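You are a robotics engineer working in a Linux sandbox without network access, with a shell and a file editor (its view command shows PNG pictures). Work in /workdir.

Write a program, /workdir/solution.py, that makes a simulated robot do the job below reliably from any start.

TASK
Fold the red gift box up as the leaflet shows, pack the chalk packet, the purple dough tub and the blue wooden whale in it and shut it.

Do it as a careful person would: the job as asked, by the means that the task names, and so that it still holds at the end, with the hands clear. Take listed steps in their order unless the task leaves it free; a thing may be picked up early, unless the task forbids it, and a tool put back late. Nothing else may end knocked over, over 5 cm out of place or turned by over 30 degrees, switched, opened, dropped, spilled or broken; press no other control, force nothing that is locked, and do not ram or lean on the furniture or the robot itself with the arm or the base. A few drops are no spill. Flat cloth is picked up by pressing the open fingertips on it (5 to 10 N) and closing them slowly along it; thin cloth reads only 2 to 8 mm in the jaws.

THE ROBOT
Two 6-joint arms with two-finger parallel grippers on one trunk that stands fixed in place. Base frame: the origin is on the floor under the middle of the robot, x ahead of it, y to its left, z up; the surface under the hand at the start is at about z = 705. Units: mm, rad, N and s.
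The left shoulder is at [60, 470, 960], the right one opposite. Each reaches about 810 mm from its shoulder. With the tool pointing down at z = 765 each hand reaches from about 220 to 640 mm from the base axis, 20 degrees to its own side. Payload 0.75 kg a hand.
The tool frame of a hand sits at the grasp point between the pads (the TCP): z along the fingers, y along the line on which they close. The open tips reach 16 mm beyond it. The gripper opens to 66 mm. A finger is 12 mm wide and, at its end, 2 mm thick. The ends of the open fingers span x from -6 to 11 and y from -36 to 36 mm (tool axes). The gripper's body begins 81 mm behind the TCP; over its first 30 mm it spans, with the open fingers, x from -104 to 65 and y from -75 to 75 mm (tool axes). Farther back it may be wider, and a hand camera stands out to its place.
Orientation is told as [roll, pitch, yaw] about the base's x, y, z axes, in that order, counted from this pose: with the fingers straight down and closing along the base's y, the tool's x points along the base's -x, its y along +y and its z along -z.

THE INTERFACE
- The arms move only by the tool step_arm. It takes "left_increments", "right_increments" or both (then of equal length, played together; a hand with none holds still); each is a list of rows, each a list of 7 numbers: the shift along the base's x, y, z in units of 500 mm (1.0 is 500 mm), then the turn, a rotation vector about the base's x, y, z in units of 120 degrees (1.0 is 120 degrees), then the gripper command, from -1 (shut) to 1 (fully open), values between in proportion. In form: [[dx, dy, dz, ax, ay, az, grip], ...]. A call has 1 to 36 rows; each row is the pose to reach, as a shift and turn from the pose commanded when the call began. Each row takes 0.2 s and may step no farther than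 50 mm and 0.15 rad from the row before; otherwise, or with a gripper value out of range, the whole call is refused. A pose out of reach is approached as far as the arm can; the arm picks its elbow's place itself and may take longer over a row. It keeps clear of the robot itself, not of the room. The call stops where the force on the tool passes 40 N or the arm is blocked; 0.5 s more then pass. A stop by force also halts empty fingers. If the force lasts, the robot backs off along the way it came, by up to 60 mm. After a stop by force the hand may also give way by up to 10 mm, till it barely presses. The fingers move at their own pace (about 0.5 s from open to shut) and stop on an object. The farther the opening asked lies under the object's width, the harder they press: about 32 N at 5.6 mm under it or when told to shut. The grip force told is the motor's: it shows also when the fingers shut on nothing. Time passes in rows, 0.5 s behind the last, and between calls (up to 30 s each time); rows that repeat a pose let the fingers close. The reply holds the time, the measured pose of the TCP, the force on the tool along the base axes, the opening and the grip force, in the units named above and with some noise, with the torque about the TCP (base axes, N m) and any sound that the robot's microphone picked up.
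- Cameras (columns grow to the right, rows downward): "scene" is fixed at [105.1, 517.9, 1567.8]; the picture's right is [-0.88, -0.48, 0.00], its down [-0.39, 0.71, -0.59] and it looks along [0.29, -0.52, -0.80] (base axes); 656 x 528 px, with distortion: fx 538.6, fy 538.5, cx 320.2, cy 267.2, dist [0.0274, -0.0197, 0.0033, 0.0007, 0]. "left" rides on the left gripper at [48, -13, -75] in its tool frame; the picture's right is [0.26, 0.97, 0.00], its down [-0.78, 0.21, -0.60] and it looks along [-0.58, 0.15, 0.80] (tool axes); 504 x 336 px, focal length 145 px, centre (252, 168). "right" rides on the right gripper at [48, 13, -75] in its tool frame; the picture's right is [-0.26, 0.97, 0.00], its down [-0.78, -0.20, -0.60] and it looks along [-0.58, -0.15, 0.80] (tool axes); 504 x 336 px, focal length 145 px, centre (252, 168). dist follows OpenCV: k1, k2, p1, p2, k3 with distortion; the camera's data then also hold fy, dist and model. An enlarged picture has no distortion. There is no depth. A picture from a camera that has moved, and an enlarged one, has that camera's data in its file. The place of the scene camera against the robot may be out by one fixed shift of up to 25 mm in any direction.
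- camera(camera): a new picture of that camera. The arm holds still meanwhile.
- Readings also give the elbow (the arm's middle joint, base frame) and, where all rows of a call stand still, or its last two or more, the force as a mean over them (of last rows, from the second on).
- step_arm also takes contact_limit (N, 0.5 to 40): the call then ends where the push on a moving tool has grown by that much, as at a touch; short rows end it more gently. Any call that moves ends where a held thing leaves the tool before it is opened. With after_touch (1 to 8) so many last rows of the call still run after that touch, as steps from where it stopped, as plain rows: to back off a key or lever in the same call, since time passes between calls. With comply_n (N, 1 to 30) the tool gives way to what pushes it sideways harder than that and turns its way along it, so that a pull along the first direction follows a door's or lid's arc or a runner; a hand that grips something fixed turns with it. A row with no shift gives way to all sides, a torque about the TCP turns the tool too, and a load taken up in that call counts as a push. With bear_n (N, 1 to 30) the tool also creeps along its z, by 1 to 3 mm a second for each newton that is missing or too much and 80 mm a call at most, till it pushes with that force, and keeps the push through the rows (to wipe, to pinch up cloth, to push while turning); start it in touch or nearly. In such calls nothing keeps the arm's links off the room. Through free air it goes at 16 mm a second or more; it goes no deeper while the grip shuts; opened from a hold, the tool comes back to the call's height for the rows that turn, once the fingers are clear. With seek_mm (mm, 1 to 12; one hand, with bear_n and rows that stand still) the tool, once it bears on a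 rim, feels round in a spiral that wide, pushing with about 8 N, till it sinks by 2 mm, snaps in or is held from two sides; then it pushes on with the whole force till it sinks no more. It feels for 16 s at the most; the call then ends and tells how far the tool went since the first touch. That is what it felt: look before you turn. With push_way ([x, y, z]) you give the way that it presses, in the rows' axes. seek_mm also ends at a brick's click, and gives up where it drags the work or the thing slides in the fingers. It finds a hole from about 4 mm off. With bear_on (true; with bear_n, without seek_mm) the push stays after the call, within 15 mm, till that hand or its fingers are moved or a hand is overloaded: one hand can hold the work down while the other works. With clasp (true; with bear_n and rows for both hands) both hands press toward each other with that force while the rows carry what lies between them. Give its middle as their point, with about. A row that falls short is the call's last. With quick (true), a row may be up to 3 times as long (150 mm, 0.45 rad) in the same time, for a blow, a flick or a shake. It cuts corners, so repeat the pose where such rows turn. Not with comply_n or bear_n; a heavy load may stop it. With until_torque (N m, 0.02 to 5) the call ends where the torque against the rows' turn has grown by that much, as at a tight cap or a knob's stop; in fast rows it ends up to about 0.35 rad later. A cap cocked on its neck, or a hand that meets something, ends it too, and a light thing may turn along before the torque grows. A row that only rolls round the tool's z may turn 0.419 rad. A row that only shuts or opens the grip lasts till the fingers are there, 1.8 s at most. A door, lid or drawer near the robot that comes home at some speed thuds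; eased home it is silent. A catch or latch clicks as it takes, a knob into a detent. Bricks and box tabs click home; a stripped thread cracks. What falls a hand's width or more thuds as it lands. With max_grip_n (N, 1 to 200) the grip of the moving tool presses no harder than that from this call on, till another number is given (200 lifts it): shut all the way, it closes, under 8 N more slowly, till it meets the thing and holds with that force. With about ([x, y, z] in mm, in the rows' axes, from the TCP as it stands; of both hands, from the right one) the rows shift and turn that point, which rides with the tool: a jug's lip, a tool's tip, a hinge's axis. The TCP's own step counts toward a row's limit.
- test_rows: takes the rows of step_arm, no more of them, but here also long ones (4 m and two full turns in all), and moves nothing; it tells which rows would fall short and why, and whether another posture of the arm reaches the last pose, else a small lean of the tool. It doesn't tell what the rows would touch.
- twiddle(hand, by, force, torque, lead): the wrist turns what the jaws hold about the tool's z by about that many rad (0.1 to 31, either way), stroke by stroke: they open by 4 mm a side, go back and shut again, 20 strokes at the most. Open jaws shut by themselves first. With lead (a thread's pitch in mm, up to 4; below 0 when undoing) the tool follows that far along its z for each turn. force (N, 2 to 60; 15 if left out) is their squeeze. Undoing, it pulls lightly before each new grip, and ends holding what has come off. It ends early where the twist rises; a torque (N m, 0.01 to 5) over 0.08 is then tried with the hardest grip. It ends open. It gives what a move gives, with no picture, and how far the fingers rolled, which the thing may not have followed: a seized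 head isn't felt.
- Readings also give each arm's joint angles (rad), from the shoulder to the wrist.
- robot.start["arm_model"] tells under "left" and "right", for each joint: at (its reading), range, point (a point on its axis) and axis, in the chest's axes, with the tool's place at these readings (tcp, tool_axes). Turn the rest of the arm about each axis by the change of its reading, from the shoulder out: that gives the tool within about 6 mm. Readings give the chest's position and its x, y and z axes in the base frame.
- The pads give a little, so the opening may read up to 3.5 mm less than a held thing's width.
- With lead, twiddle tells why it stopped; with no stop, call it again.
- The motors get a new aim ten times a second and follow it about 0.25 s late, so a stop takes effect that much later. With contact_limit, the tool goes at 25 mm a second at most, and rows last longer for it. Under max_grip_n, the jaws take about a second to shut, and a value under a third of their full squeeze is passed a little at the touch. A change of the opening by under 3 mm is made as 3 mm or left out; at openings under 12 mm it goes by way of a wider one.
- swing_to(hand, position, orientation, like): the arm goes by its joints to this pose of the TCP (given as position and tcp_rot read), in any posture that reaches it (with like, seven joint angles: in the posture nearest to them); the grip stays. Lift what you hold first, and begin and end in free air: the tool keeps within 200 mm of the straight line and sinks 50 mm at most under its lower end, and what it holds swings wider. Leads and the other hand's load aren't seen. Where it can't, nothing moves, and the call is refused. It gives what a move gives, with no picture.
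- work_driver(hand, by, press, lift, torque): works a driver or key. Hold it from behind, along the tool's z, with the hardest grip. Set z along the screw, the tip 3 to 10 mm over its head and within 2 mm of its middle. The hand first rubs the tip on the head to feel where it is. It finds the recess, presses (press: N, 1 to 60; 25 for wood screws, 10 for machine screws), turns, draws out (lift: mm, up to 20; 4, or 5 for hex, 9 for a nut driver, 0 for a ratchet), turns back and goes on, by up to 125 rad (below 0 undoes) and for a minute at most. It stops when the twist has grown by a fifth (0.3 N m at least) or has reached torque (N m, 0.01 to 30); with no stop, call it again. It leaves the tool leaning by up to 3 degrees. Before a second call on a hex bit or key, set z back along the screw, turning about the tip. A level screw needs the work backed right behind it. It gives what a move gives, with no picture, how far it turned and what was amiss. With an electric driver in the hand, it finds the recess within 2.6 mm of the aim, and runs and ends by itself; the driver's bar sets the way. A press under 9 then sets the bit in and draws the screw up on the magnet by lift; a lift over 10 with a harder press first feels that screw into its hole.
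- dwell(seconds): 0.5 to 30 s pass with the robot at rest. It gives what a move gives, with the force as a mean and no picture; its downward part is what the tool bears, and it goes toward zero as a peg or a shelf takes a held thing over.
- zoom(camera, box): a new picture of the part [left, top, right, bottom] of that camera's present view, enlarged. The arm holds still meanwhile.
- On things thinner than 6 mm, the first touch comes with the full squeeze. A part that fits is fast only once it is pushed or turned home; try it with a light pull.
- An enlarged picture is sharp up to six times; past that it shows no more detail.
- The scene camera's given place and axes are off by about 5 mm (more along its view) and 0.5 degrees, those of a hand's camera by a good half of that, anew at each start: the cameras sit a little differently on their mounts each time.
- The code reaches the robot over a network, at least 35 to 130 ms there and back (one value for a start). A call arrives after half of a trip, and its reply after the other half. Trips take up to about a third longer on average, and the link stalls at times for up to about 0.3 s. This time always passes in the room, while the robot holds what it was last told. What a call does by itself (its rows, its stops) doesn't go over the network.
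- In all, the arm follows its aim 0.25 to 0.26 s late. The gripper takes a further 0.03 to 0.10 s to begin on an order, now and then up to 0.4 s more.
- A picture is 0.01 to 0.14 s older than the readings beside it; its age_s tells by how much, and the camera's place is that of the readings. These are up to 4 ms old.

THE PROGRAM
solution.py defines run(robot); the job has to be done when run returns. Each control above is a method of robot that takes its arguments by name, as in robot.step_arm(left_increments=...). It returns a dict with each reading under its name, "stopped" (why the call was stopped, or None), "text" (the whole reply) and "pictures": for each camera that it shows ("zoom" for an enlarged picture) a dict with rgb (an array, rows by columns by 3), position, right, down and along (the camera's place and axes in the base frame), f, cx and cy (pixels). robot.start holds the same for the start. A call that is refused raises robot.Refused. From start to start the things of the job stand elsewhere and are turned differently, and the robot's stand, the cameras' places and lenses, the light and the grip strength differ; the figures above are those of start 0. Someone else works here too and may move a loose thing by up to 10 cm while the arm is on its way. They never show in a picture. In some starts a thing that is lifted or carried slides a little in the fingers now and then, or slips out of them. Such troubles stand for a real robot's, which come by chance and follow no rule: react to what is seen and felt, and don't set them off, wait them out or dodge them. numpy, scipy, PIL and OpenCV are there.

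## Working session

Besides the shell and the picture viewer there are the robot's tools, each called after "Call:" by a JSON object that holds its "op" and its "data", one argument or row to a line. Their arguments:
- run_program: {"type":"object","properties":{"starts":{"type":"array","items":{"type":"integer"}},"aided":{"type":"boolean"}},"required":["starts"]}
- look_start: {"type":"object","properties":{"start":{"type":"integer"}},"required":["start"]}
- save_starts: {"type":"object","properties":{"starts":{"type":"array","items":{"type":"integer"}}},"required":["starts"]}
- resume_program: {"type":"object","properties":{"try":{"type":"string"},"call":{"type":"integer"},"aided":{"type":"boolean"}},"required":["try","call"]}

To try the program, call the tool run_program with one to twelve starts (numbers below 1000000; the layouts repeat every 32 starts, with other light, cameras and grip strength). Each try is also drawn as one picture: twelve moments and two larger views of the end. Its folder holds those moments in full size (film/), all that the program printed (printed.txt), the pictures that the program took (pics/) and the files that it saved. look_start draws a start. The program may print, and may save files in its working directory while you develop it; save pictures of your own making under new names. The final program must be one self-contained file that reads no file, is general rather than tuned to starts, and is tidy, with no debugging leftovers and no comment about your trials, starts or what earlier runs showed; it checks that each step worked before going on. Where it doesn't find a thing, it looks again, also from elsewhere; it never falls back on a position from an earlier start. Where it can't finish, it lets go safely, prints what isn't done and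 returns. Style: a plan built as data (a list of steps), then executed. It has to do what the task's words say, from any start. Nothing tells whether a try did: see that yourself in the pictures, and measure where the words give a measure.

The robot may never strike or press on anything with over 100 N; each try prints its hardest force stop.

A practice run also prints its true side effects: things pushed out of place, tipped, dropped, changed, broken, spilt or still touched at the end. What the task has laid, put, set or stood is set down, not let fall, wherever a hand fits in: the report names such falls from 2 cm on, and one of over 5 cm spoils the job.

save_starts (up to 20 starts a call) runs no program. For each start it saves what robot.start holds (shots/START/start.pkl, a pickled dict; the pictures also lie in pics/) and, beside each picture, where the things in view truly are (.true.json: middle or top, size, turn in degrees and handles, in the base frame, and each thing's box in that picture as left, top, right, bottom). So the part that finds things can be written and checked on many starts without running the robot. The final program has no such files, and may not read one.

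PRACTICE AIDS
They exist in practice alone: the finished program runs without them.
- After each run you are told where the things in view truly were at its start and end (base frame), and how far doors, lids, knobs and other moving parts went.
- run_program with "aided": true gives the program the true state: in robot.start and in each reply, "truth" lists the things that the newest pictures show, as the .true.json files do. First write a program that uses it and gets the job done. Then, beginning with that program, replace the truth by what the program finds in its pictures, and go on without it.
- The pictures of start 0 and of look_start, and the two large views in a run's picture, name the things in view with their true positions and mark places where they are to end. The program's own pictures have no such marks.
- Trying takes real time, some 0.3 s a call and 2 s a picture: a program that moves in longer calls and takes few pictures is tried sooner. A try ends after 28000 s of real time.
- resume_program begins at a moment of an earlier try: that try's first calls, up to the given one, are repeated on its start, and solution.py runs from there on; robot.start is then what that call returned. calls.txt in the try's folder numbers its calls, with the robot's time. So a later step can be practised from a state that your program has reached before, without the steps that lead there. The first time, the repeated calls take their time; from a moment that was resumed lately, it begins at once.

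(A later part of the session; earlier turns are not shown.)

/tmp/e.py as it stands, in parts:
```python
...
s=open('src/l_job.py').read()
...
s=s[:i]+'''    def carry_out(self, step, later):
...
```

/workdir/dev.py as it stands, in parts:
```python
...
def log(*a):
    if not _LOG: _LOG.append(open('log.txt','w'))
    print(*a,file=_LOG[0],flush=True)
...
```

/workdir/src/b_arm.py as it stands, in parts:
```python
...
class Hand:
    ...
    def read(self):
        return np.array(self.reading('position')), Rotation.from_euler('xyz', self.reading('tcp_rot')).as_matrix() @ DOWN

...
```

```bash
cd /workdir; ls runs/150_start103/pics | grep -E "^(44|45|46|47)" | grep png; python3 - <<'E'
import cv2,numpy as np
ims=[cv2.imread('runs/150_start103/pics/%s.png'%n) for n in ('444_left','451_left','463_left')]
z=cv2.imread('runs/150_start103/pics/467_zoom.png');z=cv2.resize(z,(504,336))
g=lambda a:((a/255.)**.6*255).astype('u1')
cv2.imwrite('v.png',g(np.vstack([np.hstack(ims[:2]),np.hstack([ims[2],z])])))
E
cat src/b_arm.py
```

```text
443_zoom.png
446_left.png
457_left.png
461_zoom.png
465_left.png
477_left.png
# ---------------------------------------------------------------- the arms

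class Arm:
    """Kinematics and friction of one arm. Its angles are: swivel, shoulder, elbow, roll, pitch, roll."""

    # Lag of each joint behind its aim (rad): constant, per load, per side, per side and load.
    FRICTION = np.array([[0, 0, 4, 0], [0, 0, 8, 5], [0, 0, 6, 5], [0, 0, 3, 0], [0, 0, 4, 0], [0, 0, 5, 0]]) / 1000
    FRICTION_SPREAD = np.array([2, 12, 3, 4]) / 1000
    STIFFNESS = np.array([350, 350, 400, 140, 140, 100])     # N m per rad

    def __init__(self, start, name):
        model = start['arm_model'][name]
        shoulder, elbow, wrist = (np.array(model['point'][j]) for j in (1, 3, 5))
        self.shoulder = shoulder + np.round(start['chest position'], -1)
        self.upper, self.fore = np.linalg.norm(elbow - shoulder), np.linalg.norm(wrist - elbow)
        self.hand = np.linalg.norm(model['tcp'] - wrist)
        self.crank = model['at'][3] - math.acos(unit(elbow - shoulder) @ unit(wrist - elbow))
        self.sense = np.sign(model['axis'][0][2])
        self.limits = np.delete(model['range'], 2, 0) + np.array([0, 1, -1, 0, 0, 0])[:, None] * self.crank
        self.offsets = np.zeros(6)      # true joint angles less the read ones
        self.mount = np.zeros(6)        # shift and turn of the hand camera on its mount
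        self.side = np.zeros(6)         # the way each joint last slid, -1 to 1
        self.friction = self.FRICTION.copy()
        self.lags = []
        self.extra = np.zeros((2, 6))   # lag beyond that, as seen hereabouts, for either way of sliding

    def chain(self, q):
        """TCP, tool axes, and a point and the axis of every joint."""
        r, p, points, axes = np.eye(3), self.shoulder, [], []
        for axis, angle, length in zip((Z, Y, Y, Z, Y, Z), q, (0, self.upper, self.fore, 0, self.hand, 0)):
            points.append(p)
            axes.append(r @ axis)
            r = r @ rot(axis, angle)
            p = p + length * r[:, 2]
        return p, r, np.array(points), np.array(axes)

    def forward(self, q):
        return self.chain(q)[:2]

    def inverse(self, p, r, near=None):
        d = p - self.hand * r[:, 2] - self.shoulder
        bend = math.acos(np.clip((d @ d - self.upper ** 2 - self.fore ** 2) / (2 * self.upper * self.fore), -1, 1))
        tilt = math.atan2(math.hypot(d[0], d[1]), d[2]) - math.atan2(self.fore * math.sin(bend),
                                                                     self.upper + self.fore * math.cos(bend))
        swivel = math.atan2(d[1], d[0])
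        m = (rot(Z, swivel) @ rot(Y, tilt + bend)).T @ r
        q = np.array([swivel, tilt, bend, math.atan2(m[1, 2], m[0, 2]), math.acos(np.clip(m[2, 2], -1, 1)),
                      math.atan2(m[2, 1], -m[2, 0])])
        if near is not None:
            q += 2 * np.pi * np.round((near - q) / (2 * np.pi))
        return q

    def margins(self, p, r):
        """How far (rad) paths, which run along the last axis, keep from the joint limits and from singular postures."""
        d = p - self.hand * r[..., 2] - self.shoulder
        out = np.hypot(d[..., 0], d[..., 1])
        stretch = (np.sum(d * d, -1) - self.upper ** 2 - self.fore ** 2) / (2 * self.upper * self.fore)
        bend = np.arccos(np.clip(stretch, -1, 1))
        tilt = np.arctan2(out, d[..., 2]) - np.arctan2(self.fore * np.sin(bend), self.upper + self.fore * np.cos(bend))
        swivel = np.arctan2(d[..., 1], d[..., 0])
        angles = np.stack([swivel, tilt + bend], -1)
        m = Rotation.from_euler('ZY', angles.reshape(-1, 2)).inv().as_matrix().reshape(r.shape) @ r
        q = np.stack([swivel, tilt, bend, np.unwrap(np.arctan2(m[..., 1, 2], m[..., 0, 2])),
                      np.arccos(np.clip(m[..., 2, 2], -1, 1)), np.unwrap(np.arctan2(m[..., 2, 1], -m[..., 2, 0]))], -1)
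        q -= self.offsets
        return np.min([(q - self.limits[:, 0]).min(-1), (self.limits[:, 1] - q).min(-1), 2 * (q[..., 4] - 0.1),
                       q[..., 2] - 0.2 - np.maximum(stretch - 1, 0), (out - 130) / 300], 0).min(-1)

    def margin(self, poses):
        return float(self.margins(np.array([pose[0] for pose in poses]), np.array([pose[1] for pose in poses])))

    def pulled_in(self, pose):
        """The pose, moved level toward the shoulder if the arm would have to stretch for it."""
        d = pose[0] - self.hand * pose[1][:, 2] - self.shoulder
        excess = math.hypot(d[0], d[1]) - math.sqrt(max(0, (self.upper + self.fore - 12) ** 2 - d[2] ** 2))
        return shifted(pose, -max(0, excess) * toward(heading(d)))

    def robot_angles(self, q):
        s = self.sense
        return [float(v) for v in (s * q[0], q[1] - self.crank, 0, q[2] + self.crank, s * q[3], q[4], s * q[5])]

    def friction_terms(self, q, side):
        p, r, points, axes = self.chain(q)
        masses = [((points[1] + points[2]) / 2, 1), ((points[2] + points[4]) / 2, 3),
                  (p - 120 * r[:, 2] - 10 * r[:, 0], 5)]
        load = 0.0012 * sum(np.sum(axes * np.cross(c - points, -Z), 1) * (np.arange(6) <= last) for c, last in masses)
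        return np.stack([np.ones(6), load, side, side * np.abs(load)], 1)

    def lag(self, q, side):
        return (np.sum(self.friction_terms(q, side) * self.friction, 1)
                + self.extra[0] * (1 - side) / 2 + self.extra[1] * (1 + side) / 2)

    def give(self, q, force):
        """How far the joints give when the fingertips exert this force."""
        p, r, points, axes = self.chain(q)
        return np.cross(axes, p + TIP * r[:, 2] - points) @ force / 1000 / self.STIFFNESS

    def learn(self, q, side, lag, slid):
        """Refit the friction to the lags seen after free moves, the latest counting most."""
        self.lags = self.lags[-59:] + [(self.friction_terms(q, side), lag, slid)]
        terms, lags, used = (np.array(v) for v in zip(*self.lags))
        weights = used * 0.93 ** np.arange(len(lags))[::-1, None] / 0.003 ** 2
        for j in range(6):
            f, w = terms[:, j], weights[:, j]
            self.friction[j] = self.FRICTION[j] + np.linalg.solve(
                f.T @ (f * w[:, None]) + np.diag(self.FRICTION_SPREAD ** -2),
                f.T @ (w * (lags[:, j] - f @ self.FRICTION[j])))

    def camera(self, picture, offsets=None, mount=None, angles=None):
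        """The picture with its camera where it truly was, or where it is at other joint angles."""
        offsets = self.offsets if offsets is None else offsets
        mount = self.mount if mount is None else mount
        p, r = self.forward(picture['angles'])
        true_p, true_r = self.forward((picture['angles'] if angles is None else angles) + offsets)
        m = true_r @ exp_rot(mount[3:]) @ r.T
        return dict(picture, position=true_p + true_r @ (r.T @ (picture['position'] - p) + mount[:3]),
                    **{k: m @ picture[k] for k in ('right', 'down', 'along')})


class Hand:
    """Moves one hand through poses (TCP, tool axes, jaw gap) given as they truly are."""

    def __init__(self, session, name):
        self.session, self.name = session, name
        self.arm = Arm(session.last, name)
        self.aim = self.read()          # the pose that the robot has been told
        self.exact = False              # whether that is known rather than reckoned
        self.most_push = 27.0           # the hardest that it is asked to press (N)
        self.goal = (*self.read(), self.gap)
        self.lens = dict(session.last['pictures'][name], angles=self.angles())

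    def reading(self, key):
        return self.session.last[f'{self.name}_{key}']

    @property
    def gap(self):
        return self.reading('finger_gap')

    @property
    def squeeze(self):
        return self.reading('gripper_force')

    def read(self):
        return np.array(self.reading('position')), Rotation.from_euler('xyz', self.reading('tcp_rot')).as_matrix() @ DOWN

    def angles(self):
        near = np.delete(self.reading('joint angles'), 2) * [self.arm.sense, 1, 1, self.arm.sense, 1, self.arm.sense]
        return self.arm.inverse(*self.read(), near)

    def pose(self):
        return self.arm.forward(self.angles() + self.arm.offsets)

    def picture(self, of=None):
        """A picture from this hand, enlarged round some points if they are given."""
        self.session.call('dwell', seconds=0.5)
        if of is None:
            shot = self.session.call('camera', camera=self.name)['pictures'][self.name]
        else:
            size = np.array(self.lens['rgb'].shape[1::-1])
            pixels = np.clip(project(self.arm.camera(self.lens, angles=self.angles()), of), 0, size)
            half = size * np.clip((np.ptp(pixels, axis=0) / size).max(), 1 / 6, 0.98) / 2
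            middle = np.clip((pixels.min(0) + pixels.max(0)) / 2, half, size - half)
            frame = np.r_[middle - half, middle + half].round().astype(int).tolist()
            shot = self.session.call('zoom', camera=self.name, box=frame)['pictures']['zoom']
        return dict(shot, angles=self.angles(), gap=self.gap, red=redness(shot['rgb']),
                    hidden=behind_fingers(shot, self.read(), self.gap))

    def view(self, of=None):
        return self.arm.camera(self.picture(of))

    def swing(self, pose):
        """Go by the joints through free air. This also makes the aim known exactly."""
        q = self.arm.inverse(*pose[:2]) - self.arm.offsets
        before = self.angles()
        self.aim, self.exact, self.arm.extra = self.arm.forward(q), True, np.zeros((2, 6))
        stopped = self.session.call('swing_to', hand=self.name, position=self.aim[0].tolist(), like=self.arm.robot_angles(q),
                                    orientation=Rotation.from_matrix(self.aim[1] @ DOWN).as_euler('xyz').tolist())['stopped']
        if stopped:
            self.halt(before, self.goal[2], stopped)
            raise Failed('the arm met something on its way')
        self.arm.side = np.clip(self.arm.side + (self.angles() - before) / 0.001, -1, 1)
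        self.goal = (*self.pose(), self.goal[2])

    def path(self, waypoints, step=30.0, swivel=0.09):
        """Poses along straight lines through the waypoints; None keeps that part of the pose."""
        (p, r, g), poses = self.goal, []
        for waypoint in waypoints:
            p2, r2, g2 = (old if new is None else new for old, new in zip((p, r, g), (*waypoint, None, None)))
            v = log_rot(r2 @ r.T)
            n = max(1, math.ceil(np.linalg.norm(p2 - p) / step), math.ceil(np.linalg.norm(v) / swivel))
            poses += [(p + (p2 - p) * t, exp_rot(v * t) @ r, g + (g2 - g) * t) for t in np.arange(1, n + 1) / n]
            p, r, g = np.asarray(p2, float), r2, g2
        return poses

    def rows(self, poses, pushes, trimming=False):
        """For each pose, joint aims that lead it by the joints' lag and give, in steps that the robot takes."""
        arm, rows = self.arm, []
        q, side, told = self.angles() + arm.offsets, arm.side, arm.inverse(*self.aim, self.angles())
        if not trimming and np.linalg.norm(self.pose()[0] - self.goal[0]) < 2.5:
            q = arm.inverse(*self.goal[:2], q)      # so small a miss isn't worth reversing a joint
        for index, (pose, push) in enumerate(zip(poses, pushes)):
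            new = arm.inverse(*pose[:2], q)
            side = np.clip(side + (new - q) / 0.001, -1, 1)
            aim = new - arm.offsets + arm.lag(new, side) + arm.give(new, -push * Z)
            (p, r), (p2, r2) = arm.forward(told), arm.forward(aim)
            n = math.ceil(max(1, np.linalg.norm(p2 - p) / 45, np.linalg.norm(log_rot(r2 @ r.T)) / 0.135,
                              np.abs(aim - told).max() / 0.2))
            rows += [dict(index=index, goal=pose, angles=told + (aim - told) * k / n, side=side) for k in range(1, n + 1)]
            q, told = new, aim
        return rows

    def increment(self, row):
        (p0, r0), (p, r) = self.aim, self.arm.forward(row['angles'])
        return [*((p - p0) / 500).tolist(), *(log_rot(r @ r0.T) / math.radians(120)).tolist(),
                float(np.clip(2 * row['goal'][2] / OPEN - 1, -1, 1))]

    def arrive(self, row):
        self.aim, self.goal, self.arm.side = self.arm.forward(row['angles']), row['goal'], row['side']

    def halt(self, before, gap, why):
        """Take note of where a stop has left the hand."""
        self.arm.side = np.clip(self.arm.side + (self.angles() - before) / 0.001, -1, 1)
        self.goal, self.exact = (*self.pose(), gap), False
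        self.aim = self.arm.forward(self.angles() + self.arm.lag(self.angles(), self.arm.side) * ('measured one' not in why))

    def reckon(self, push=0.0):
        """Reckon the aim afresh from where the hand rests, pressing down with push (N)."""
        q, arm = self.angles(), self.arm
        self.goal, self.exact = (*self.pose(), self.goal[2]), False
        self.aim = arm.forward(q + arm.lag(q, arm.side) + arm.give(q, -push * Z))

    def play(self, poses, push=0.0, free=False, carrying=False, **options):
        """Run through the poses, pressing down with push (N). Returns why the robot stopped early, or None."""
        pushes = np.broadcast_to(push, len(poses))
        rows = self.rows(poses, pushes, free)
        while rows:
            increments = list(takewhile(lambda v: np.linalg.norm(v[3:6]) < 1, map(self.increment, rows[:36])))
            last, before = rows[len(increments) - 1], self.angles()
            stopped = self.session.call('step_arm', **{f'{self.name}_increments': increments}, **options)['stopped']
            if stopped:
                at = re.search(r'row (\d+)', stopped)
                last = rows[min(int(at[1]), len(increments)) - 1] if at else last
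                self.halt(before, last['goal'][2], stopped)
                if carrying or 'left the tool' not in stopped:
                    return stopped
                rest = last['index'] + 1        # card that slides out of the jaws is no reason to stop
                return self.play(poses[rest:], pushes[rest:], **options)
            self.arrive(last)
            rows = rows[len(increments):]
            self.exact &= 'bear_n' not in options
            if free:
                q, side = self.angles(), last['side']
                if self.exact:
                    self.arm.learn(q, side, last['angles'] - q, (q - before) * side > 0.006)
                self.arm.extra += (last['angles'] - q - self.arm.lag(q, side)) * [side < -0.9, side > 0.9]
        return None

    def move(self, *waypoints, step=30.0, swivel=0.09, **options):
        return self.play(self.path(waypoints, step, swivel), **options)

    def fly(self, *waypoints, within=None):
        """Move through free air, easing in; with a tolerance, trim what error is left."""
        poses = [self.goal] + self.path(waypoints)
        (p, r, _), (p2, r2, g) = poses[-2:]
        v = log_rot(r2 @ r.T)
        stopped = self.play(poses[1:-1] + [(p + (p2 - p) * t, exp_rot(v * t) @ r, g) for t in (0.6, 0.85, 1)], free=True)
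        for _ in range(4):
            if stopped or within is None or np.linalg.norm(self.pose()[0] - p2) < within:
                break
            stopped = self.play([self.goal] * 2, free=True)
        return stopped

    def grip(self, force):
        """Shut the jaws with this force, and wait till they rest."""
        self.move((None, None, 0), (None,), (None,), max_grip_n=force)
        before = np.inf
        while before - self.gap > 0.7:
            before = self.gap
            self.session.call('dwell', seconds=0.5)

    def touch(self, depth, force=5):
        """Sink slowly by up to depth. True if the hand met something."""
        return self.move((self.goal[0] - depth * Z,), step=0.7, contact_limit=force) is not None


def play_together(tracks, **options):
    """Run both hands through their poses, which lie close together, in step. Returns why they stopped early, or None."""
    session = next(iter(tracks)).session
    rows = {hand: hand.rows(poses, np.zeros(len(poses))) for hand, poses in tracks.items()}
    count = max(map(len, rows.values()))
    for first in range(0, count, 36):
        part = {hand: (own + own[-1:] * count)[first:min(count, first + 36)] for hand, own in rows.items()}
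        before = {hand: hand.angles() for hand in tracks}
        stopped = session.call('step_arm', **{f'{hand.name}_increments': [hand.increment(row) for row in own]
                                              for hand, own in part.items()}, **options)['stopped']
        for hand, own in part.items():
            hand.halt(before[hand], own[-1]['goal'][2], stopped) if stopped else hand.arrive(own[-1])
        if stopped:
            return stopped
    return None


class Session:
    """The robot with its latest readings."""

    def __init__(self, robot):
        self.robot, self.last, self.clicks = robot, robot.start, 0

    def call(self, name, **arguments):
        try:
            reply = getattr(self.robot, name)(**arguments)
        except self.robot.Refused as why:
            raise Failed(f'the robot refused a move ({why})') from why
        if 'left_position' in reply:
            self.last = reply
        self.clicks += sum(line.count('click') for line in reply['text'].splitlines() if line.startswith('heard'))
        return reply

[ WARN:0@0.007] global loadsave.cpp:275 findDecoder imread_('runs/150_start103/pics/444_left.png'): can't open/read file: check file path/integrity
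[ WARN:0@0.007] global loadsave.cpp:275 findDecoder imread_('runs/150_start103/pics/451_left.png'): can't open/read file: check file path/integrity
[ WARN:0@0.007] global loadsave.cpp:275 findDecoder imread_('runs/150_start103/pics/463_left.png'): can't open/read file: check file path/integrity
[ WARN:0@0.007] global loadsave.cpp:275 findDecoder imread_('runs/150_start103/pics/467_zoom.png'): can't open/read file: check file path/integrity
Traceback (most recent call last):
  File "<stdin>", line 3, in <module>
cv2.error: OpenCV(4.12.0) /io/opencv/modules/imgproc/src/resize.cpp:4208: error: (-215:Assertion failed) !ssize.empty() in function 'resize'
```

View /workdir/v.png

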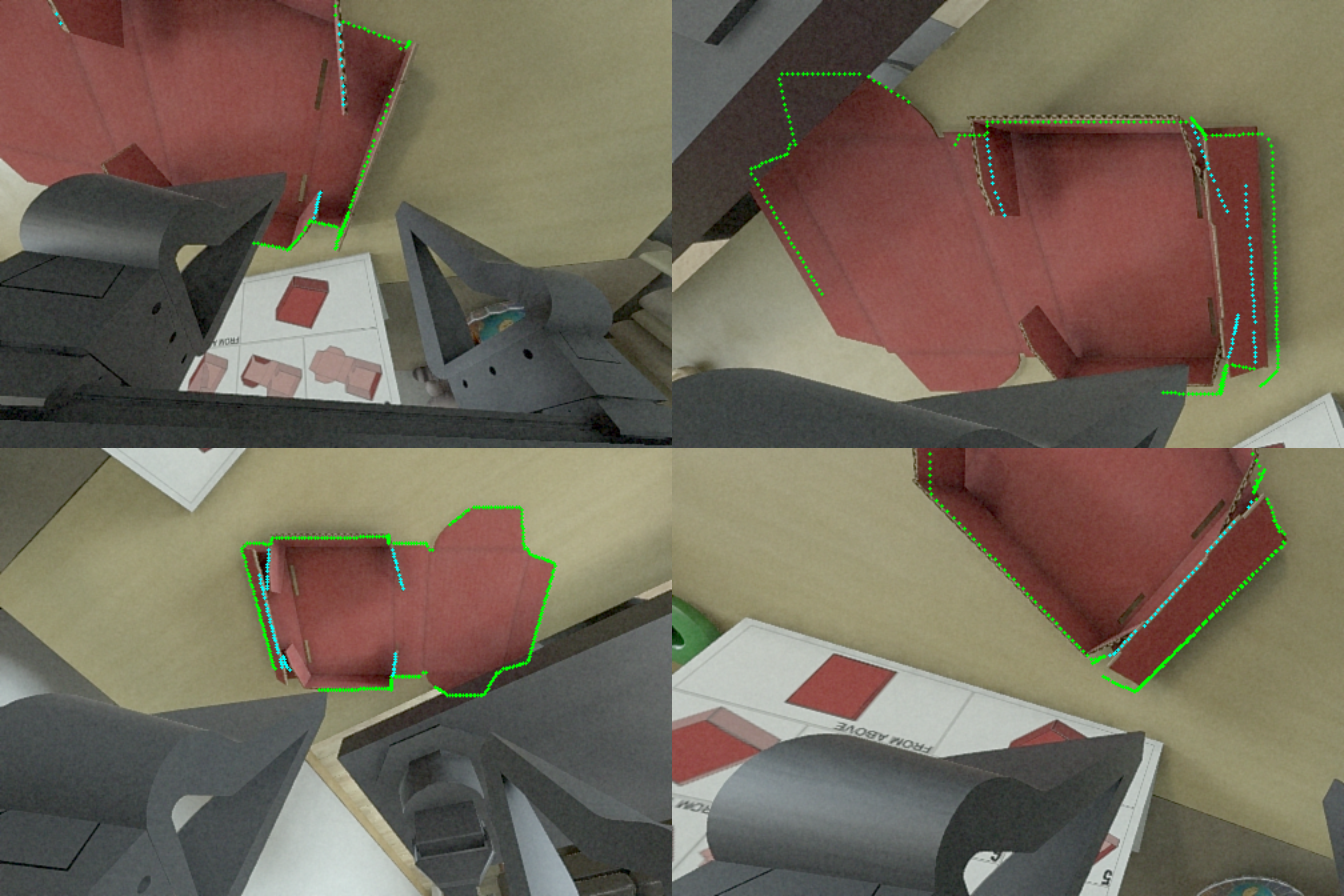

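```bash
cd /workdir; ls runs/150_start103/pics/*.png | xargs -n1 basename | tr '\n' ' '; python3 - <<'E'
import cv2,numpy as np
n=['446_left','457_left','465_left','477_left']
ims=[cv2.resize(cv2.imread('runs/150_start103/pics/%s.png'%k),(504,336)) for k in n]
g=lambda a:((a/255.)**.6*255).astype('u1')
cv2.imwrite('v.png',g(np.vstack([np.hstack(ims[:2]),np.hstack(ims[2:])])))
E
```

```text
000_left.png 000_right.png 000_scene.png 004_left.png 008_left.png 012_left.png 015_left.png 019_left.png 023_left.png 027_left.png 031_left.png 036_left.png 040_left.png 043_left.png 047_zoom.png 052_right.png 055_right.png 059_right.png 063_right.png 067_right.png 071_right.png 075_right.png 079_right.png 084_zoom.png 087_zoom.png 092_left.png 107_left.png 110_zoom.png 113_zoom.png 117_left.png 133_left.png 137_zoom.png 141_zoom.png 144_left.png 157_zoom.png 161_left.png 173_zoom.png 176_left.png 188_zoom.png 191_left.png 204_zoom.png 207_left.png 220_left.png 224_zoom.png 227_zoom.png 231_left.png 245_zoom.png 248_zoom.png 251_left.png 264_zoom.png 267_left.png 278_zoom.png 282_left.png 296_zoom.png 299_left.png 312_zoom.png 315_left.png 327_zoom.png 330_left.png 346_zoom.png 349_left.png 362_left.png 366_zoom.png 369_left.png 381_left.png 385_zoom.png 388_left.png 398_left.png 402_zoom.png 405_left.png 417_left.png 421_zoom.png 425_zoom.png 428_left.png 438_left.png 443_zoom.png 446_left.png 457_left.png 461_zoom.png 465_left.png 477_left.png 481_zoom.png 484_left.png 495_left.png 500_zoom.png 503_left.png 516_left.png 520_zoom.png 523_zoom.png 526_zoom.png 529_zoom.png 532_zoom.png 535_zoom.png 538_zoom.png 541_zoom.png 544_zoom.png 547_zoom.png 550_zoom.png 553_zoom.png 556_zoom.png 559_zoom.png 562_zoom.png 566_zoom.png 569_zoom.png 572_zoom.png 575_zoom.png 578_zoom.png 581_zoom.png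 584_zoom.png 587_zoom.png 590_zoom.png 
```

View /workdir/v.png

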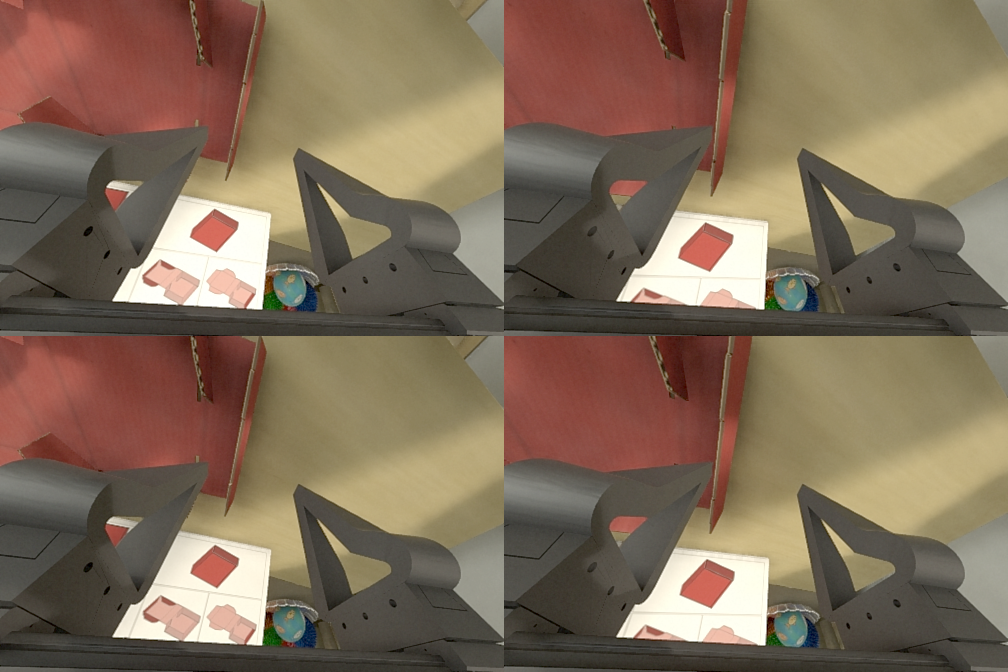

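```bash
cd /workdir; python3 - <<'E'
import cv2,numpy as np
n=['503_left','516_left','520_zoom','523_zoom']
ims=[cv2.resize(cv2.imread('runs/150_start103/pics/%s.png'%k),(504,336)) for k in n]
g=lambda a:((a/255.)**.6*255).astype('u1')
cv2.imwrite('v.png',g(np.vstack([np.hstack(ims[:2]),np.hstack(ims[2:])])))
E
ls runs/150_start103/film
```

```text
00_0s.png
01_36s.png
02_71s.png
03_92s.png
04_145s.png
05_218s.png
06_372s.png
07_537s.png
08_742s.png
09_866s.png
10_1013s.png
11_1155s.png
```

View /workdir/v.png

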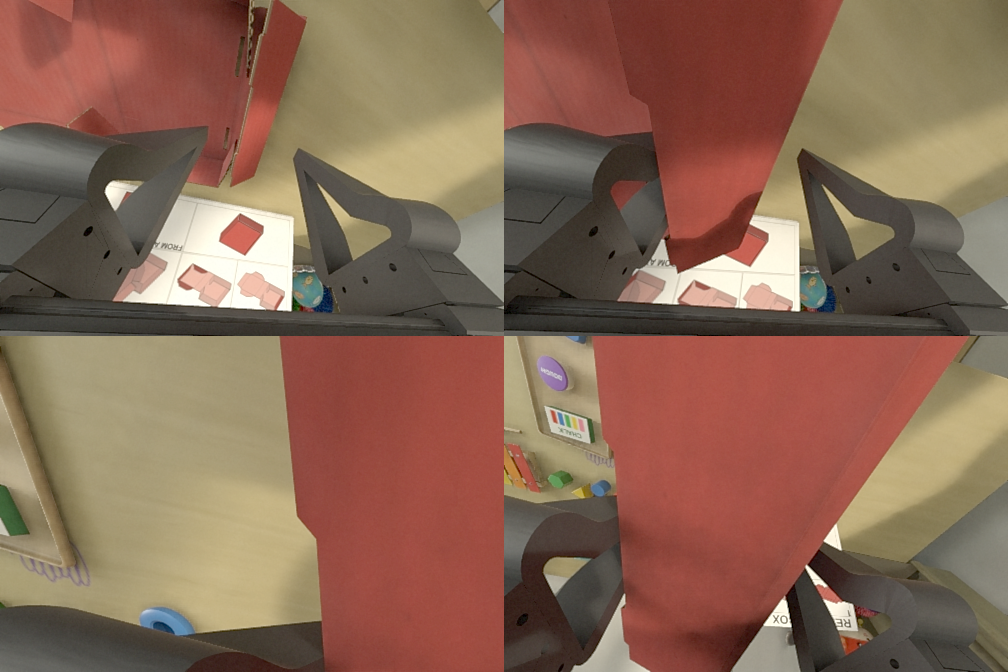

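```bash
cd /workdir; python3 - <<'E'
import glob,re
from collections import Counter
rows=[]
for f in sorted(glob.glob('runs/*/log.txt')):
    r=int(f.split('/')[1].split('_')[0])
    if r<120: continue
    L=open(f).read().split('\n');step=''
    for i,l in enumerate(L):
        if l.startswith('== mark'): step=' '.join(l.split()[3:-1])
        m=re.match(r'  off e(-?\d+) ([\d.]+)',l)
        if m: rows.append((float(m[2]),int(m[1]),f.split('/')[1],step,L[i+1][:70]))
print(len(rows),Counter(round(r[0],1) for r in rows))
for r in sorted(rows)[:32]: print(r)
E
cat src/d_see.py | sed -n 1,175p
```

```text
411 Counter({1.0: 319, 0.9: 44, 0.8: 25, 0.7: 13, 0.6: 9, 0.4: 1})
(0.43, -7, '149_start28', '7 fold the wall top', '  S 434 0.77 REJECT 344,541/154 [-1 13  0] wt=48/24 ')
(0.57, -6, '145_start8', '7 fold the wall top', '  S 314 0.97  448,294/-1 [ 2 -2 -1] wt=11/10 ')
(0.58, -3, '130_start34', '7 fold the wall top', '  S 362 0.92  484,442/149 [-7  8  0] wt=45/41 lfe=84/73 ')
(0.59, -9, '150_start103', '8 fold the front wall', '  S 467 0.01 REJECT 413,201/-168 [  42 -190    1] fw=41/43 wt=54/51 iw')
(0.6, -5, '146_start10', '7 fold the wall top', '  S 471 0.97  357,375/178 [ 6  1 -1] wt=50/60 iw=40/29 ')
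(0.61, -7, '137_start8', '7 fold the wall top', '  S 315 0.94  475,332/-1 [ 2 -2 -1] wt=13/12 rfe=82/69 ')
(0.61, -6, '145_start20', '7 fold the wall top', '  S 342 0.93  385,282/2 [ 4 -4  0] wt=8/12 rfe=80/69 ')
(0.61, -5, '130_start13', '7 fold the wall top', '  S 399 0.96  518,496/151 [ 2  6 -1] wt=6/11 ')
(0.62, -8, '130_start8', '7 fold the wall top', '  S 314 0.95  476,329/-1 [ 2 -2 -2] wt=15/15 rfe=82/69 ')
(0.64, 0, '139_start13', '7 fold the wall top', '  S 403 0.98  519,502/151 [ 3  7 -1] wt=9/9 ')
(0.68, -5, '130_start5', '7 fold the wall top', '  S 304 0.93  414,166/-177 [-6 -6  0] wt=34/31 ')
(0.69, -3, '145_start13', '7 fold the wall top', '  S 380 0.96  528,468/153 [ 3  7 -1] wt=25/25 ')
(0.7, 0, '130_start13', '8 fold the front wall', '  S 462 0.95  526,489/150 [5 9 1] fw=21/18 wt=45/36 iw=37/51 ')
(0.7, 1, '144_start13', '', '  S 533 0.96  541,495/148 [7 6 0] ')
(0.71, -8, '150_start124', '7 fold the wall top', '  S 391 0.98  353,388/175 [-3  6  0] wt=16/16 ')
(0.71, -5, '145_start5', '7 fold the wall top', '  S 351 0.95  399,199/-177 [-6 -6 -1] wt=33/30 ')
(0.72, -6, '137_start8', '7 fold the wall top', '  S 359 0.91  481,351/-1 [ 2 -3 -1] wt=34/33 rfe=83/69 ')
(0.72, -6, '150_start105', '7 fold the wall top', '  S 364 0.96  413,241/175 [-2 -7  0] wt=25/27 ')
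(0.73, -13, '146_start31', '1 fold the right side', '  S 175 0.93  483,525/158 [-9 -3  0] rs=84/83 rfe=-1/-1 rbe=-5/-1 lfe=')
(0.73, -2, '145_start13', '7 fold the wall top', '  S 397 0.94  529,467/153 [ 4  7 -1] wt=36/34 ')
(0.74, -8, '150_start124', '7 fold the wall top', '  S 408 0.88  353,378/175 [-3  5  0] wt=53/25 ')
(0.74, -4, '130_start34', '7 fold the wall top', '  S 324 0.91  475,443/149 [-9  7 -2] wt=24/24 lfe=81/73 ')
(0.74, -3, '130_start13', '7 fold the wall top', '  S 420 0.96  523,492/150 [ 3  7 -1] wt=23/26 ')
(0.76, -3, '145_start34', '7 fold the wall top', '  S 333 0.97  496,460/162 [-8  7 -1] wt=18/18 ')
(0.76, -2, '139_start13', '7 fold the wall top', '  S 421 0.95  524,501/150 [ 4  8 -1] wt=29/26 ')
(0.76, -2, '145_start34', '7 fold the wall top', '  S 350 0.87  500,457/162 [-7  7 -2] wt=58/28 ')
(0.77, -4, '130_start20', '7 fold the wall top', '  S 376 0.91  426,231/0 [ 4 -3  0] wt=47/43 lbe=82/76 ')
(0.78, -8, '145_start34', '12 fold the left lid wing', '  S 629 0.97  598,478/133 [-3  8  1] llw=28/19 ')
(0.78, -8, '145_start34', '7 fold the wall top', '  S 419 0.83  514,468/161 [-8  6 -3] wt=56/75 iw=54/101 ls=79/71 ')
(0.78, -5, '130_start20', '7 fold the wall top', '  S 338 0.96  422,233/0 [ 4 -5  0] wt=29/26 ')
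(0.78, -5, '130_start8', '7 fold the wall top', '  S 334 0.92  479,336/-1 [ 1 -2 -1] wt=29/28 rfe=80/69 ')
(0.78, -5, '150_start103', '7 fold the wall top', '  S 374 0.89  410,214/-168 [-3 -3 -1] wt=53/26 ')
# ---------------------------------------------------------------- seeing the fingers and the box

def profiles(image, centres, normals, reach):
    """The image sampled every quarter pixel along a short line through each centre."""
    steps = np.arange(-reach, reach + 0.01, 0.25)
    q = centres[:, None] + normals[:, None] * steps[:, None] - 0.5
    return steps, map_coordinates(image, [q[..., 1], q[..., 0]], order=1, cval=np.nan)


def step_place(values, first, width):
    """Where, in samples from first, a profile makes its step within the given width."""
    part = np.take_along_axis(values, np.clip(first[:, None] + np.arange(width + 1), 0, values.shape[1] - 1), 1)
    share = (part[:, -1:] - part) / (part[:, -1:] - part[:, :1] + 1e-6)
    return np.clip(share, -0.2, 1.2).sum(1) - 0.5


def image_normals(cam, points, tangents, outward):
    p = project(cam, points)
    t = project(cam, points + tangents) - p
    n = np.c_[t[:, 1], -t[:, 0]] / (np.linalg.norm(t, axis=1)[:, None] + 1e-9)
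    return p, n * np.sign(np.sum(n * (project(cam, points + outward) - p), 1))[:, None]


# Outline edges of an open finger (tool axes, y from its pad): from, to, outward, points.
FINGER_EDGES = [((-4.1, 0.7, 8), (-19.9, 4.9, -37), (-1, 0, 0), 14),
                ((8.7, 3.8, 13), (14.4, 14.9, -14), (0, 1, 0), 14),
                ((0, 0, 15.9), (5, 0, 15.9), (0, 0, 1), 5)]
FINGER_HULL = np.array([(-7, -2, 18), (11, -2, 18), (11, 6, 18), (18, 45, -30), (29, 70, -62), (-40, 60, -70), (-40, 5, -80)])


def find_mount(arm, pictures):
    """How the hand camera sits on its mount, from where it sees its own open fingers in all these pictures."""
    spread = np.r_[2.5, 2.5, 2.5, np.radians([0.25] * 3)]
    grey = np.mean([picture['rgb'].max(2) for picture in pictures], 0) + 10
    tcp, r = arm.forward(pictures[0]['angles'])
    edges = [(np.linspace(a, b, n) + Y * pictures[0]['gap'] / 2, np.tile(unit(np.subtract(b, a)), (n, 1)),
              np.tile(out, (n, 1))) for a, b, out, n in FINGER_EDGES]
    points, tangents, outward = (np.vstack([v * (1, s, 1) for v in part for s in (1, -1)]) @ r.T for part in zip(*edges))
    points, x = points + tcp, np.zeros(6)

    def camera(x):
        return arm.camera(pictures[0], np.zeros(6), x * spread)

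    for reach in (12, 8, 6, 4, 3, 3):
        p, n = image_normals(camera(x), points, tangents, outward)
        steps, v = profiles(grey, p, n, reach + 1)
        rise = np.nan_to_num(np.log(v[:, 8:] / v[:, :-8]))
        k = rise.argmax(1)
        found = p + n * np.clip(np.nan_to_num(steps[k] + (step_place(v, k - 3, 14) - 3) / 4), -reach, reach)[:, None]
        n = n * (rise.max(1) > 0.15)[:, None]
        x = least_squares(lambda x: np.r_[np.sum((project(camera(x), points) - found) * n, 1), 0.4 * x], x,
                          loss='cauchy', f_scale=max(0.4, reach / 6), max_nfev=8).x
    return x * spread


def outline_samples():
    """For each panel: points along its outline, their tangents and outward normals, and whether the card is cut there."""
    samples = {}
    for name, (_, _, _, outline) in PANELS.items():
        rows = []
        for a, b in zip(outline, np.roll(outline, -1, 0)):
            length, t = np.linalg.norm(b - a), unit(b - a)
            if length > 20:
                rows += [[*(a + s * t), 0, *t, 0, t[1], -t[0], 0] for s in np.linspace(3, length - 3, int(length / 4))]
        points, tangents, normals = np.array(rows).reshape(-1, 3, 3).transpose(1, 0, 2)
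        creases = [(at, out) for other, (parent, at, out, _) in PANELS.items() if name in (other, parent) and parent]
        cut = np.min([np.abs((points - at) @ out) for at, out in creases], 0) > 1
        samples[name] = points, tangents, normals, cut
    return samples


SAMPLES = outline_samples()


def first_card(frames, eye, points):
    """How far along each ray from the eye the card is first met (1 is at the point), or infinity."""
    nearest = np.full(len(points), np.inf)
    for name, hull in HULLS.items():
        r, t = frames[name]
        start, ray = (eye - t) @ r, (points - eye) @ r
        far = (CARD / 2 - start[2]) / (ray[:, 2] + 1e-9)
        offset = (start[:2] + far[:, None] * ray[:, :2])[:, None] - hull
        edge = np.roll(hull, -1, 0) - hull
        inside = (edge[:, 0] * offset[..., 1] - edge[:, 1] * offset[..., 0] >= 0).all(1)
        nearest = np.where(inside & (far > 0), np.minimum(nearest, far), nearest)
    return nearest


def visible_edges(box, cam, names=PANELS):
    """Edges of the box that show: its outline against the surroundings, and brown cut edges in front of red card.

    Gives their places, panels, pixels and outward normals there, and which of them are such brown bands."""
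    frames, eye, parts = box.frames(), cam['position'], []
    for name in names:
        (flat, tangents, normals, cut), (r, t) = SAMPLES[name], frames[name]
        view = (eye - t) @ r - flat
        facing = np.sum(view * normals, 1) / np.linalg.norm(view, axis=1)
        upper = ((facing > 0) != (view[:, 2] > CARD / 2))[:, None]
        parts.append(((flat + CARD * upper * Z) @ r.T + t, (flat + CARD / 2 * Z) @ r.T + t, tangents @ r.T,
                      (normals + (2 * upper - 1) * Z) @ r.T, cut * facing, np.full(len(flat), name)))
    points, middles, tangents, outward, showing, panel = (np.concatenate(v) for v in zip(*parts))
    aside = np.cross(points - eye, tangents)
    aside *= (np.sign(np.sum(aside * outward, 1)) / (np.linalg.norm(aside, axis=1) + 1e-9))[:, None]
    depth = (points - eye) @ cam['along']
    pixel = aside * (depth / cam['f'])[:, None]
    near, far = (first_card(frames, eye, points + k * pixel) for k in (1, 4))
    band = (showing > 0.5) & np.isfinite(near + far) & (first_card(frames, eye, middles) > 0.985)
    points = points + (middles - points) * np.select([band, showing > 0], [1, 2])[:, None]      # red ends where a cut edge begins
    p, n = image_normals(cam, points, tangents, aside)
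    keep = (depth > 25) & (p > 4).all(1) & (p < np.array(cam['rgb'].shape[1::-1]) - 4).all(1)
    keep &= band | np.isinf(near) & np.isinf(far)
    keep[keep] = ~cam['hidden'][p[keep, 1].astype(int), p[keep, 0].astype(int)]
    return points[keep], panel[keep], p[keep], n[keep], band[keep]


def redness(rgb):
    r, g, b = (rgb[..., c].astype('f4') for c in range(3))
    return (r - np.maximum(g, b)) / (r + g + 12)


def behind_fingers(cam, pose, gap):
    """The parts of a hand's picture that its fingers hide."""
    hidden = np.zeros(cam['rgb'].shape[:2], 'u1')
    for side in (1, -1):
        pixels = project(cam, pose[0] + (FINGER_HULL + Y * gap / 2) * (1, side, 1) @ pose[1].T)
        cv2.fillConvexPoly(hidden, cv2.convexHull(pixels.astype('i4')), 1)
    return hidden > 0


def card_edges(cam, p, n, band, reach):
    """Along each normal, how far off the red card ends, or a band crosses it; else nan.

    The step in brightness is the sharper one. Against shadow there is only the step in colour."""
    steps, green = profiles(cam['rgb'][..., 1].astype('f4') + 6, p, n, min(40, math.ceil(reach.max())) + 5)
    red = profiles(cam['red'], p, n, steps[-1])[1]
    inner = np.fmax(red[:, :-40], red[:, 12:-28])
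    ends = (inner > 0.22) * (np.fmax(red[:, 30:-10], red[:, 38:-2]) < 0.5 * inner)
    rise, fade = np.log(green[:, 24:-16] / green[:, 16:-24]) * ends, 1.5 * (red[:, 14:-26] - red[:, 26:-14]) * ends
    flank = np.fmin(red[:, 5:-35], red[:, 35:-5])
    dip = 2.5 * (flank - (red[:, 16:-24] + red[:, 20:-20] + red[:, 24:-16]) / 3) * (flank > 0.18)
    off, places = steps[20:-20] / reach[:, None], np.full(len(p), np.nan)
    for cue, wanted, values in ((fade, ~band, red), (rise, ~band, green), (dip, band, None)):
        strength = np.nan_to_num(cue) * (np.abs(off) <= 1)
        k = (strength * (1 - 0.4 * off ** 2)).argmax(1)
        place = steps[k + 20] if values is None else steps[k + 14] + step_place(values, k + 14, 12) / 4
        places = np.where(wanted & (strength[np.arange(len(k)), k] > 0.2), place, places)
    return places


def fit_box(box, cam, pose_spread, bend_spread):
    """The box that best matches the picture, given how far its pose (mm, degrees) and bends may be off.

    Also gives the covariance of all these, and the share of the edges that was found."""
    loose, spread = list(bend_spread), np.r_[pose_spread, list(bend_spread.values())]
    x, doubt = np.zeros(len(spread)), np.eye(len(spread))

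    def state():
        v = x * spread
        return Box(box.origin + v[:3], exp_rot(np.radians(v[3:6])) @ box.axes,
                   box.bends | {name: box.bends[name] + d for name, d in zip(loose, v[6:])})

    for slack in (1, 1, 0.7, 0.5, 0.3, 0.15, 0.08, 0.04, 0.02, 0.02):
        now = state()
        frames, (points, panel, p, n, band) = now.frames(), visible_edges(now, cam)
        if len(p) < 20:
            return box, doubt, 0.0
        pull = np.stack([np.sum((project(cam, points + 0.1 * axis) - p) * n, 1) * 10 for axis in (X, Y, Z)], 1)
        columns = [pull, np.radians(np.cross(points - now.origin, pull))]
        for name in loose:
            (r, t), (_, at, out, _) = frames[name], PANELS[name]
            columns.append(np.radians(np.cross(points - r @ at - t, pull) @ r @ np.cross(out, Z))
                           * np.isin(panel, offspring(name)))
        slope = np.column_stack(columns) * spread
        reach = 2 + 2.5 * np.sqrt(np.sum((slope @ doubt) * slope, 1) + slack ** 2 * np.sum(slope ** 2, 1))
        off = card_edges(cam, p, n, band, reach)
```

```bash
cd /workdir; sed -n 175,249p src/d_see.py; sed -n 1,112p src/a_base.py; cat x_ct.py; cat ed.py mk.sh
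```

```text
        off = card_edges(cam, p, n, band, reach)
        seen, change = np.isfinite(off), np.zeros(len(x))
        slope, off, scale = slope[seen], off[seen], np.clip(reach[seen], 0, 40) / 4 + band[seen] / 2
        for _ in range(4):
            weight = 0.25 / (scale ** 2 + (off - slope @ change) ** 2)
            doubt = np.linalg.inv(slope.T @ (slope * weight[:, None]) + np.eye(len(x)))
            change = doubt @ (slope.T @ (off * weight) - x)
        x += change
    near = np.maximum(2, 3 * np.linalg.norm(pull, axis=1))
    return state(), doubt * np.outer(spread, spread), np.mean(np.isfinite(card_edges(cam, p, n, band, near)))


def scan_bend(views, name, guess, spread):
    """The bend of one crease at which most edges of the card beyond it are found, in pictures with the box fitted to each."""
    def support(bend):
        total = -((bend - guess) / spread) ** 2
        for box, cam in views:
            _, _, p, n, band = visible_edges(box.bent({name: bend}), cam, offspring(name))
            off = card_edges(cam, p, n, band, np.full(len(p), 4.0)) if len(p) else np.zeros(0)
            total += np.nansum(np.exp(-off ** 2 / 8)) - 0.3 * len(p)
        return total

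    return max(np.arange(max(-50 if name.endswith('ear') else -20, guess - 3 * spread), min(135, guess + 3 * spread), 3), key=support)


def level_grid(centre, span, step):
    """Points on the level of centre, with rows along x and columns along y."""
    steps = np.arange(-round(span / step), round(span / step) + 1) * step
    return centre + steps[:, None, None] * X + steps[None, :, None] * Y


def top_view(cam, image, centre, span, step):
    """The picture laid out on a level grid; 0 where it shows nothing."""
    points = level_grid(centre, span, step)
    pixels = np.where(((points - cam['position']) @ cam['along'] > 20)[..., None], project(cam, points) - 0.5, -9)
    return cv2.remap(image.astype('f4'), pixels.astype('f4'), None, cv2.INTER_LINEAR)


def locate(cam, score, solids, centre, reach, yaws, step, rim=0.0, allowed=None):
    """Where, within reach of centre, a thing made of convex solids covers the most score, with little of it in a rim round it.

    Gives its place, its yaw and the mean score under it."""
    eye, best = cam['position'], (-np.inf,)

    def shadows(yaw):
        points = [solid @ turn(Z, yaw).T + centre for solid in solids]
        return [(eye + (p - eye) * ((eye[2] - centre[2]) / (eye[2] - p[:, 2:])) - centre)[:, 1::-1] / step for p in points]

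    outlines = [shadows(yaw) for yaw in yaws]
    half, rim = math.ceil(max(np.abs(np.vstack(o)).max() for o in outlines) + rim / step), round(rim / step)
    view, places = top_view(cam, score, centre, (half + round(reach / step)) * step, step), level_grid(centre, reach, step)
    barred = np.zeros(places.shape[:2], bool) if allowed is None else ~allowed(places)
    for yaw, polygons in zip(yaws, outlines):
        mask = np.zeros((2 * half + 1,) * 2, 'u1')
        for polygon in polygons:
            cv2.fillConvexPoly(mask, cv2.convexHull(((polygon + half) * 16).round().astype('i4')), 1, shift=4)
        sums = cv2.matchTemplate(view, mask.astype('f4'), cv2.TM_CCORR)
        if rim:
            ring = cv2.dilate(mask, cv2.getStructuringElement(cv2.MORPH_ELLIPSE, (2 * rim + 1,) * 2)) - mask
            sums -= cv2.matchTemplate(np.maximum(view, 0), ring.astype('f4'), cv2.TM_CCORR)
        sums[barred] = -mask.size
        at = np.unravel_index(sums.argmax(), sums.shape)
        best = max(best, (sums[at], at, yaw, sums[at] / mask.sum()))
    return places[best[1]], *best[2:]


def locate_box(box, cam, reach, yaws):
    """The box moved to where the picture is red, and how much of it is red there. What the fingers hide doesn't count."""
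    score = np.where(cam['red'] > 0.2, 1.0, -1.0 * ~cam['hidden'])
    solids = [corners - TABLE * Z for corners in box.placed(0, 0, 0).corners()]
    place, yaw, _ = locate(cam, score, solids, box.origin, reach, yaws, 4)
    place, yaw, cover = locate(cam, score, solids, place, 20, yaw + np.arange(-4, 5), 2)
    return box.placed(*place[:2], yaw), cover


import math
import re
from functools import partial
from itertools import cycle, product, takewhile

import numpy as np
import cv2
from scipy.ndimage import binary_opening, distance_transform_edt, grey_erosion, map_coordinates, maximum_filter1d
from scipy.optimize import least_squares
from scipy.spatial.transform import Rotation

X, Y, Z = np.eye(3)
DOWN = np.diag([-1.0, 1.0, -1.0])   # tool axes with the fingers straight down
TIP = 16.0                          # fingertips beyond the TCP
OPEN = 66.0                         # widest jaw
TABLE = 705.0                       # height of the table top


class Failed(Exception):
    """A step could not be done."""


# ---------------------------------------------------------------- geometry

def unit(v):
    v = np.asarray(v, float)
    return v / np.linalg.norm(v)


def rot(axis, angle):
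    x, y, z = axis
    k = np.array([[0, -z, y], [z, 0, -x], [-y, x, 0]])
    return np.eye(3) + math.sin(angle) * k + (1 - math.cos(angle)) * k @ k


def turn(axis, degrees):
    return rot(axis, math.radians(degrees))


def exp_rot(v):
    angle = np.linalg.norm(v)
    return np.eye(3) if angle < 1e-12 else rot(np.asarray(v) / angle, angle)


def log_rot(r):
    return Rotation.from_matrix(r).as_rotvec()


def sind(a):
    return np.sin(np.radians(a))


def cosd(a):
    return np.cos(np.radians(a))


def heading(v):
    return math.degrees(math.atan2(v[1], v[0]))


def toward(degrees):
    return np.array([cosd(degrees), sind(degrees), 0.0])


def wrap(degrees):
    return (degrees + 180) % 360 - 180


def tool(yaw, lean_to=0.0, lean=0.0):
    """Tool axes: turned by yaw, with the wrist leaning toward the heading lean_to."""
    return turn((-sind(lean_to), cosd(lean_to), 0), lean) @ turn(Z, yaw) @ DOWN


def leaned(pose, pivot, change):
    """The pose turned about a point."""
    return (pivot + change @ (pose[0] - pivot), change @ pose[1], *pose[2:])


def shifted(pose, by):
    return (pose[0] + by, *pose[1:])


def raised(pose, by):
    return shifted(pose, by * Z)


def jaws(pose, gap):
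    return (*pose[:2], gap)


def fingertips(pose):
    return pose[0] + TIP * pose[1][:, 2]


def between_rows(rows, count):
    """The rows with evenly spaced ones between them."""
    return np.vstack([np.linspace(a, b, count, endpoint=False) for a, b in zip(rows, rows[1:])] + [rows[-1:]])


def project(cam, points):
    d = np.asarray(points, float) - cam['position']
    depth = np.maximum(d @ cam['along'], 1.0)
    x, y = d @ cam['right'] / depth, d @ cam['down'] / depth
    if 'dist' in cam:
        k1, k2, p1, p2, k3 = cam['dist']
        r2 = np.minimum(x * x + y * y, 2)
        g = 1 + k1 * r2 + k2 * r2 ** 2 + k3 * r2 ** 3
        x, y = (x * g + 2 * p1 * x * y + p2 * (r2 + 2 * x * x),
                y * g + p1 * (r2 + 2 * y * y) + 2 * p2 * x * y)
    return np.stack([cam['cx'] + cam['f'] * x, cam['cy'] + cam.get('fy', cam['f']) * y], -1)


def ctrace(j,name):
    base=Session.call
    def call(s,nm,**kw):
        r=base(s,nm,**kw)
        if nm=='step_arm':
            h=j.left
            if fingertips(h.pose())[2]>705+40: return r
            T=DEV['truth'];tb=truebox();sec=tb.section(name,DEV.get('flip',1))
            log('   ',DEV['calls'],'in %.1f %.1f r%.0f'%sec.inner_tip(h),'gap %.1f/%.0f sq %.0f'%(h.gap,(kw['left_increments'][-1][6]+1)*33,h.squeeze),'F',np.round(h.reading('ft_force')),'%.0f'%T[name]['now'],'@%.0f,%.0f t%d'%(*tb.origin[:2],T['box']['tilt']),'STOP'*bool(r['stopped']))
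        return r
    Session.call=call
_bear0=bear
def bear(hand,poses,force,**o):
    n=DEV.get('split') or len(poses)
    for i in range(0,len(poses),n):
        st=_bear0(hand,poses[i:i+n],force,**o)
        if st: return st
def sub(p,a,b,n=1):
    p='/workdir/'+(p if '.' in p else 'src/'+p+'.py');s=open(p).read();assert a in s,(p,a);open(p,'w').write(s.replace(a,b) if n==0 else s.replace(a,b,n))
def between(p,a,b,new):
    p='/workdir/'+(p if '.' in p else 'src/'+p+'.py');s=open(p).read();i=s.index(a);k=s.index(b,i) if b else len(s);open(p,'w').write(s[:i]+new+s[k:])
#!/bin/bash
cd /workdir; cat src/[a-x]_*.py dev.py "$@" > solution.py; python3 -m py_compile solution.py
python3 chk.py solution.py
```

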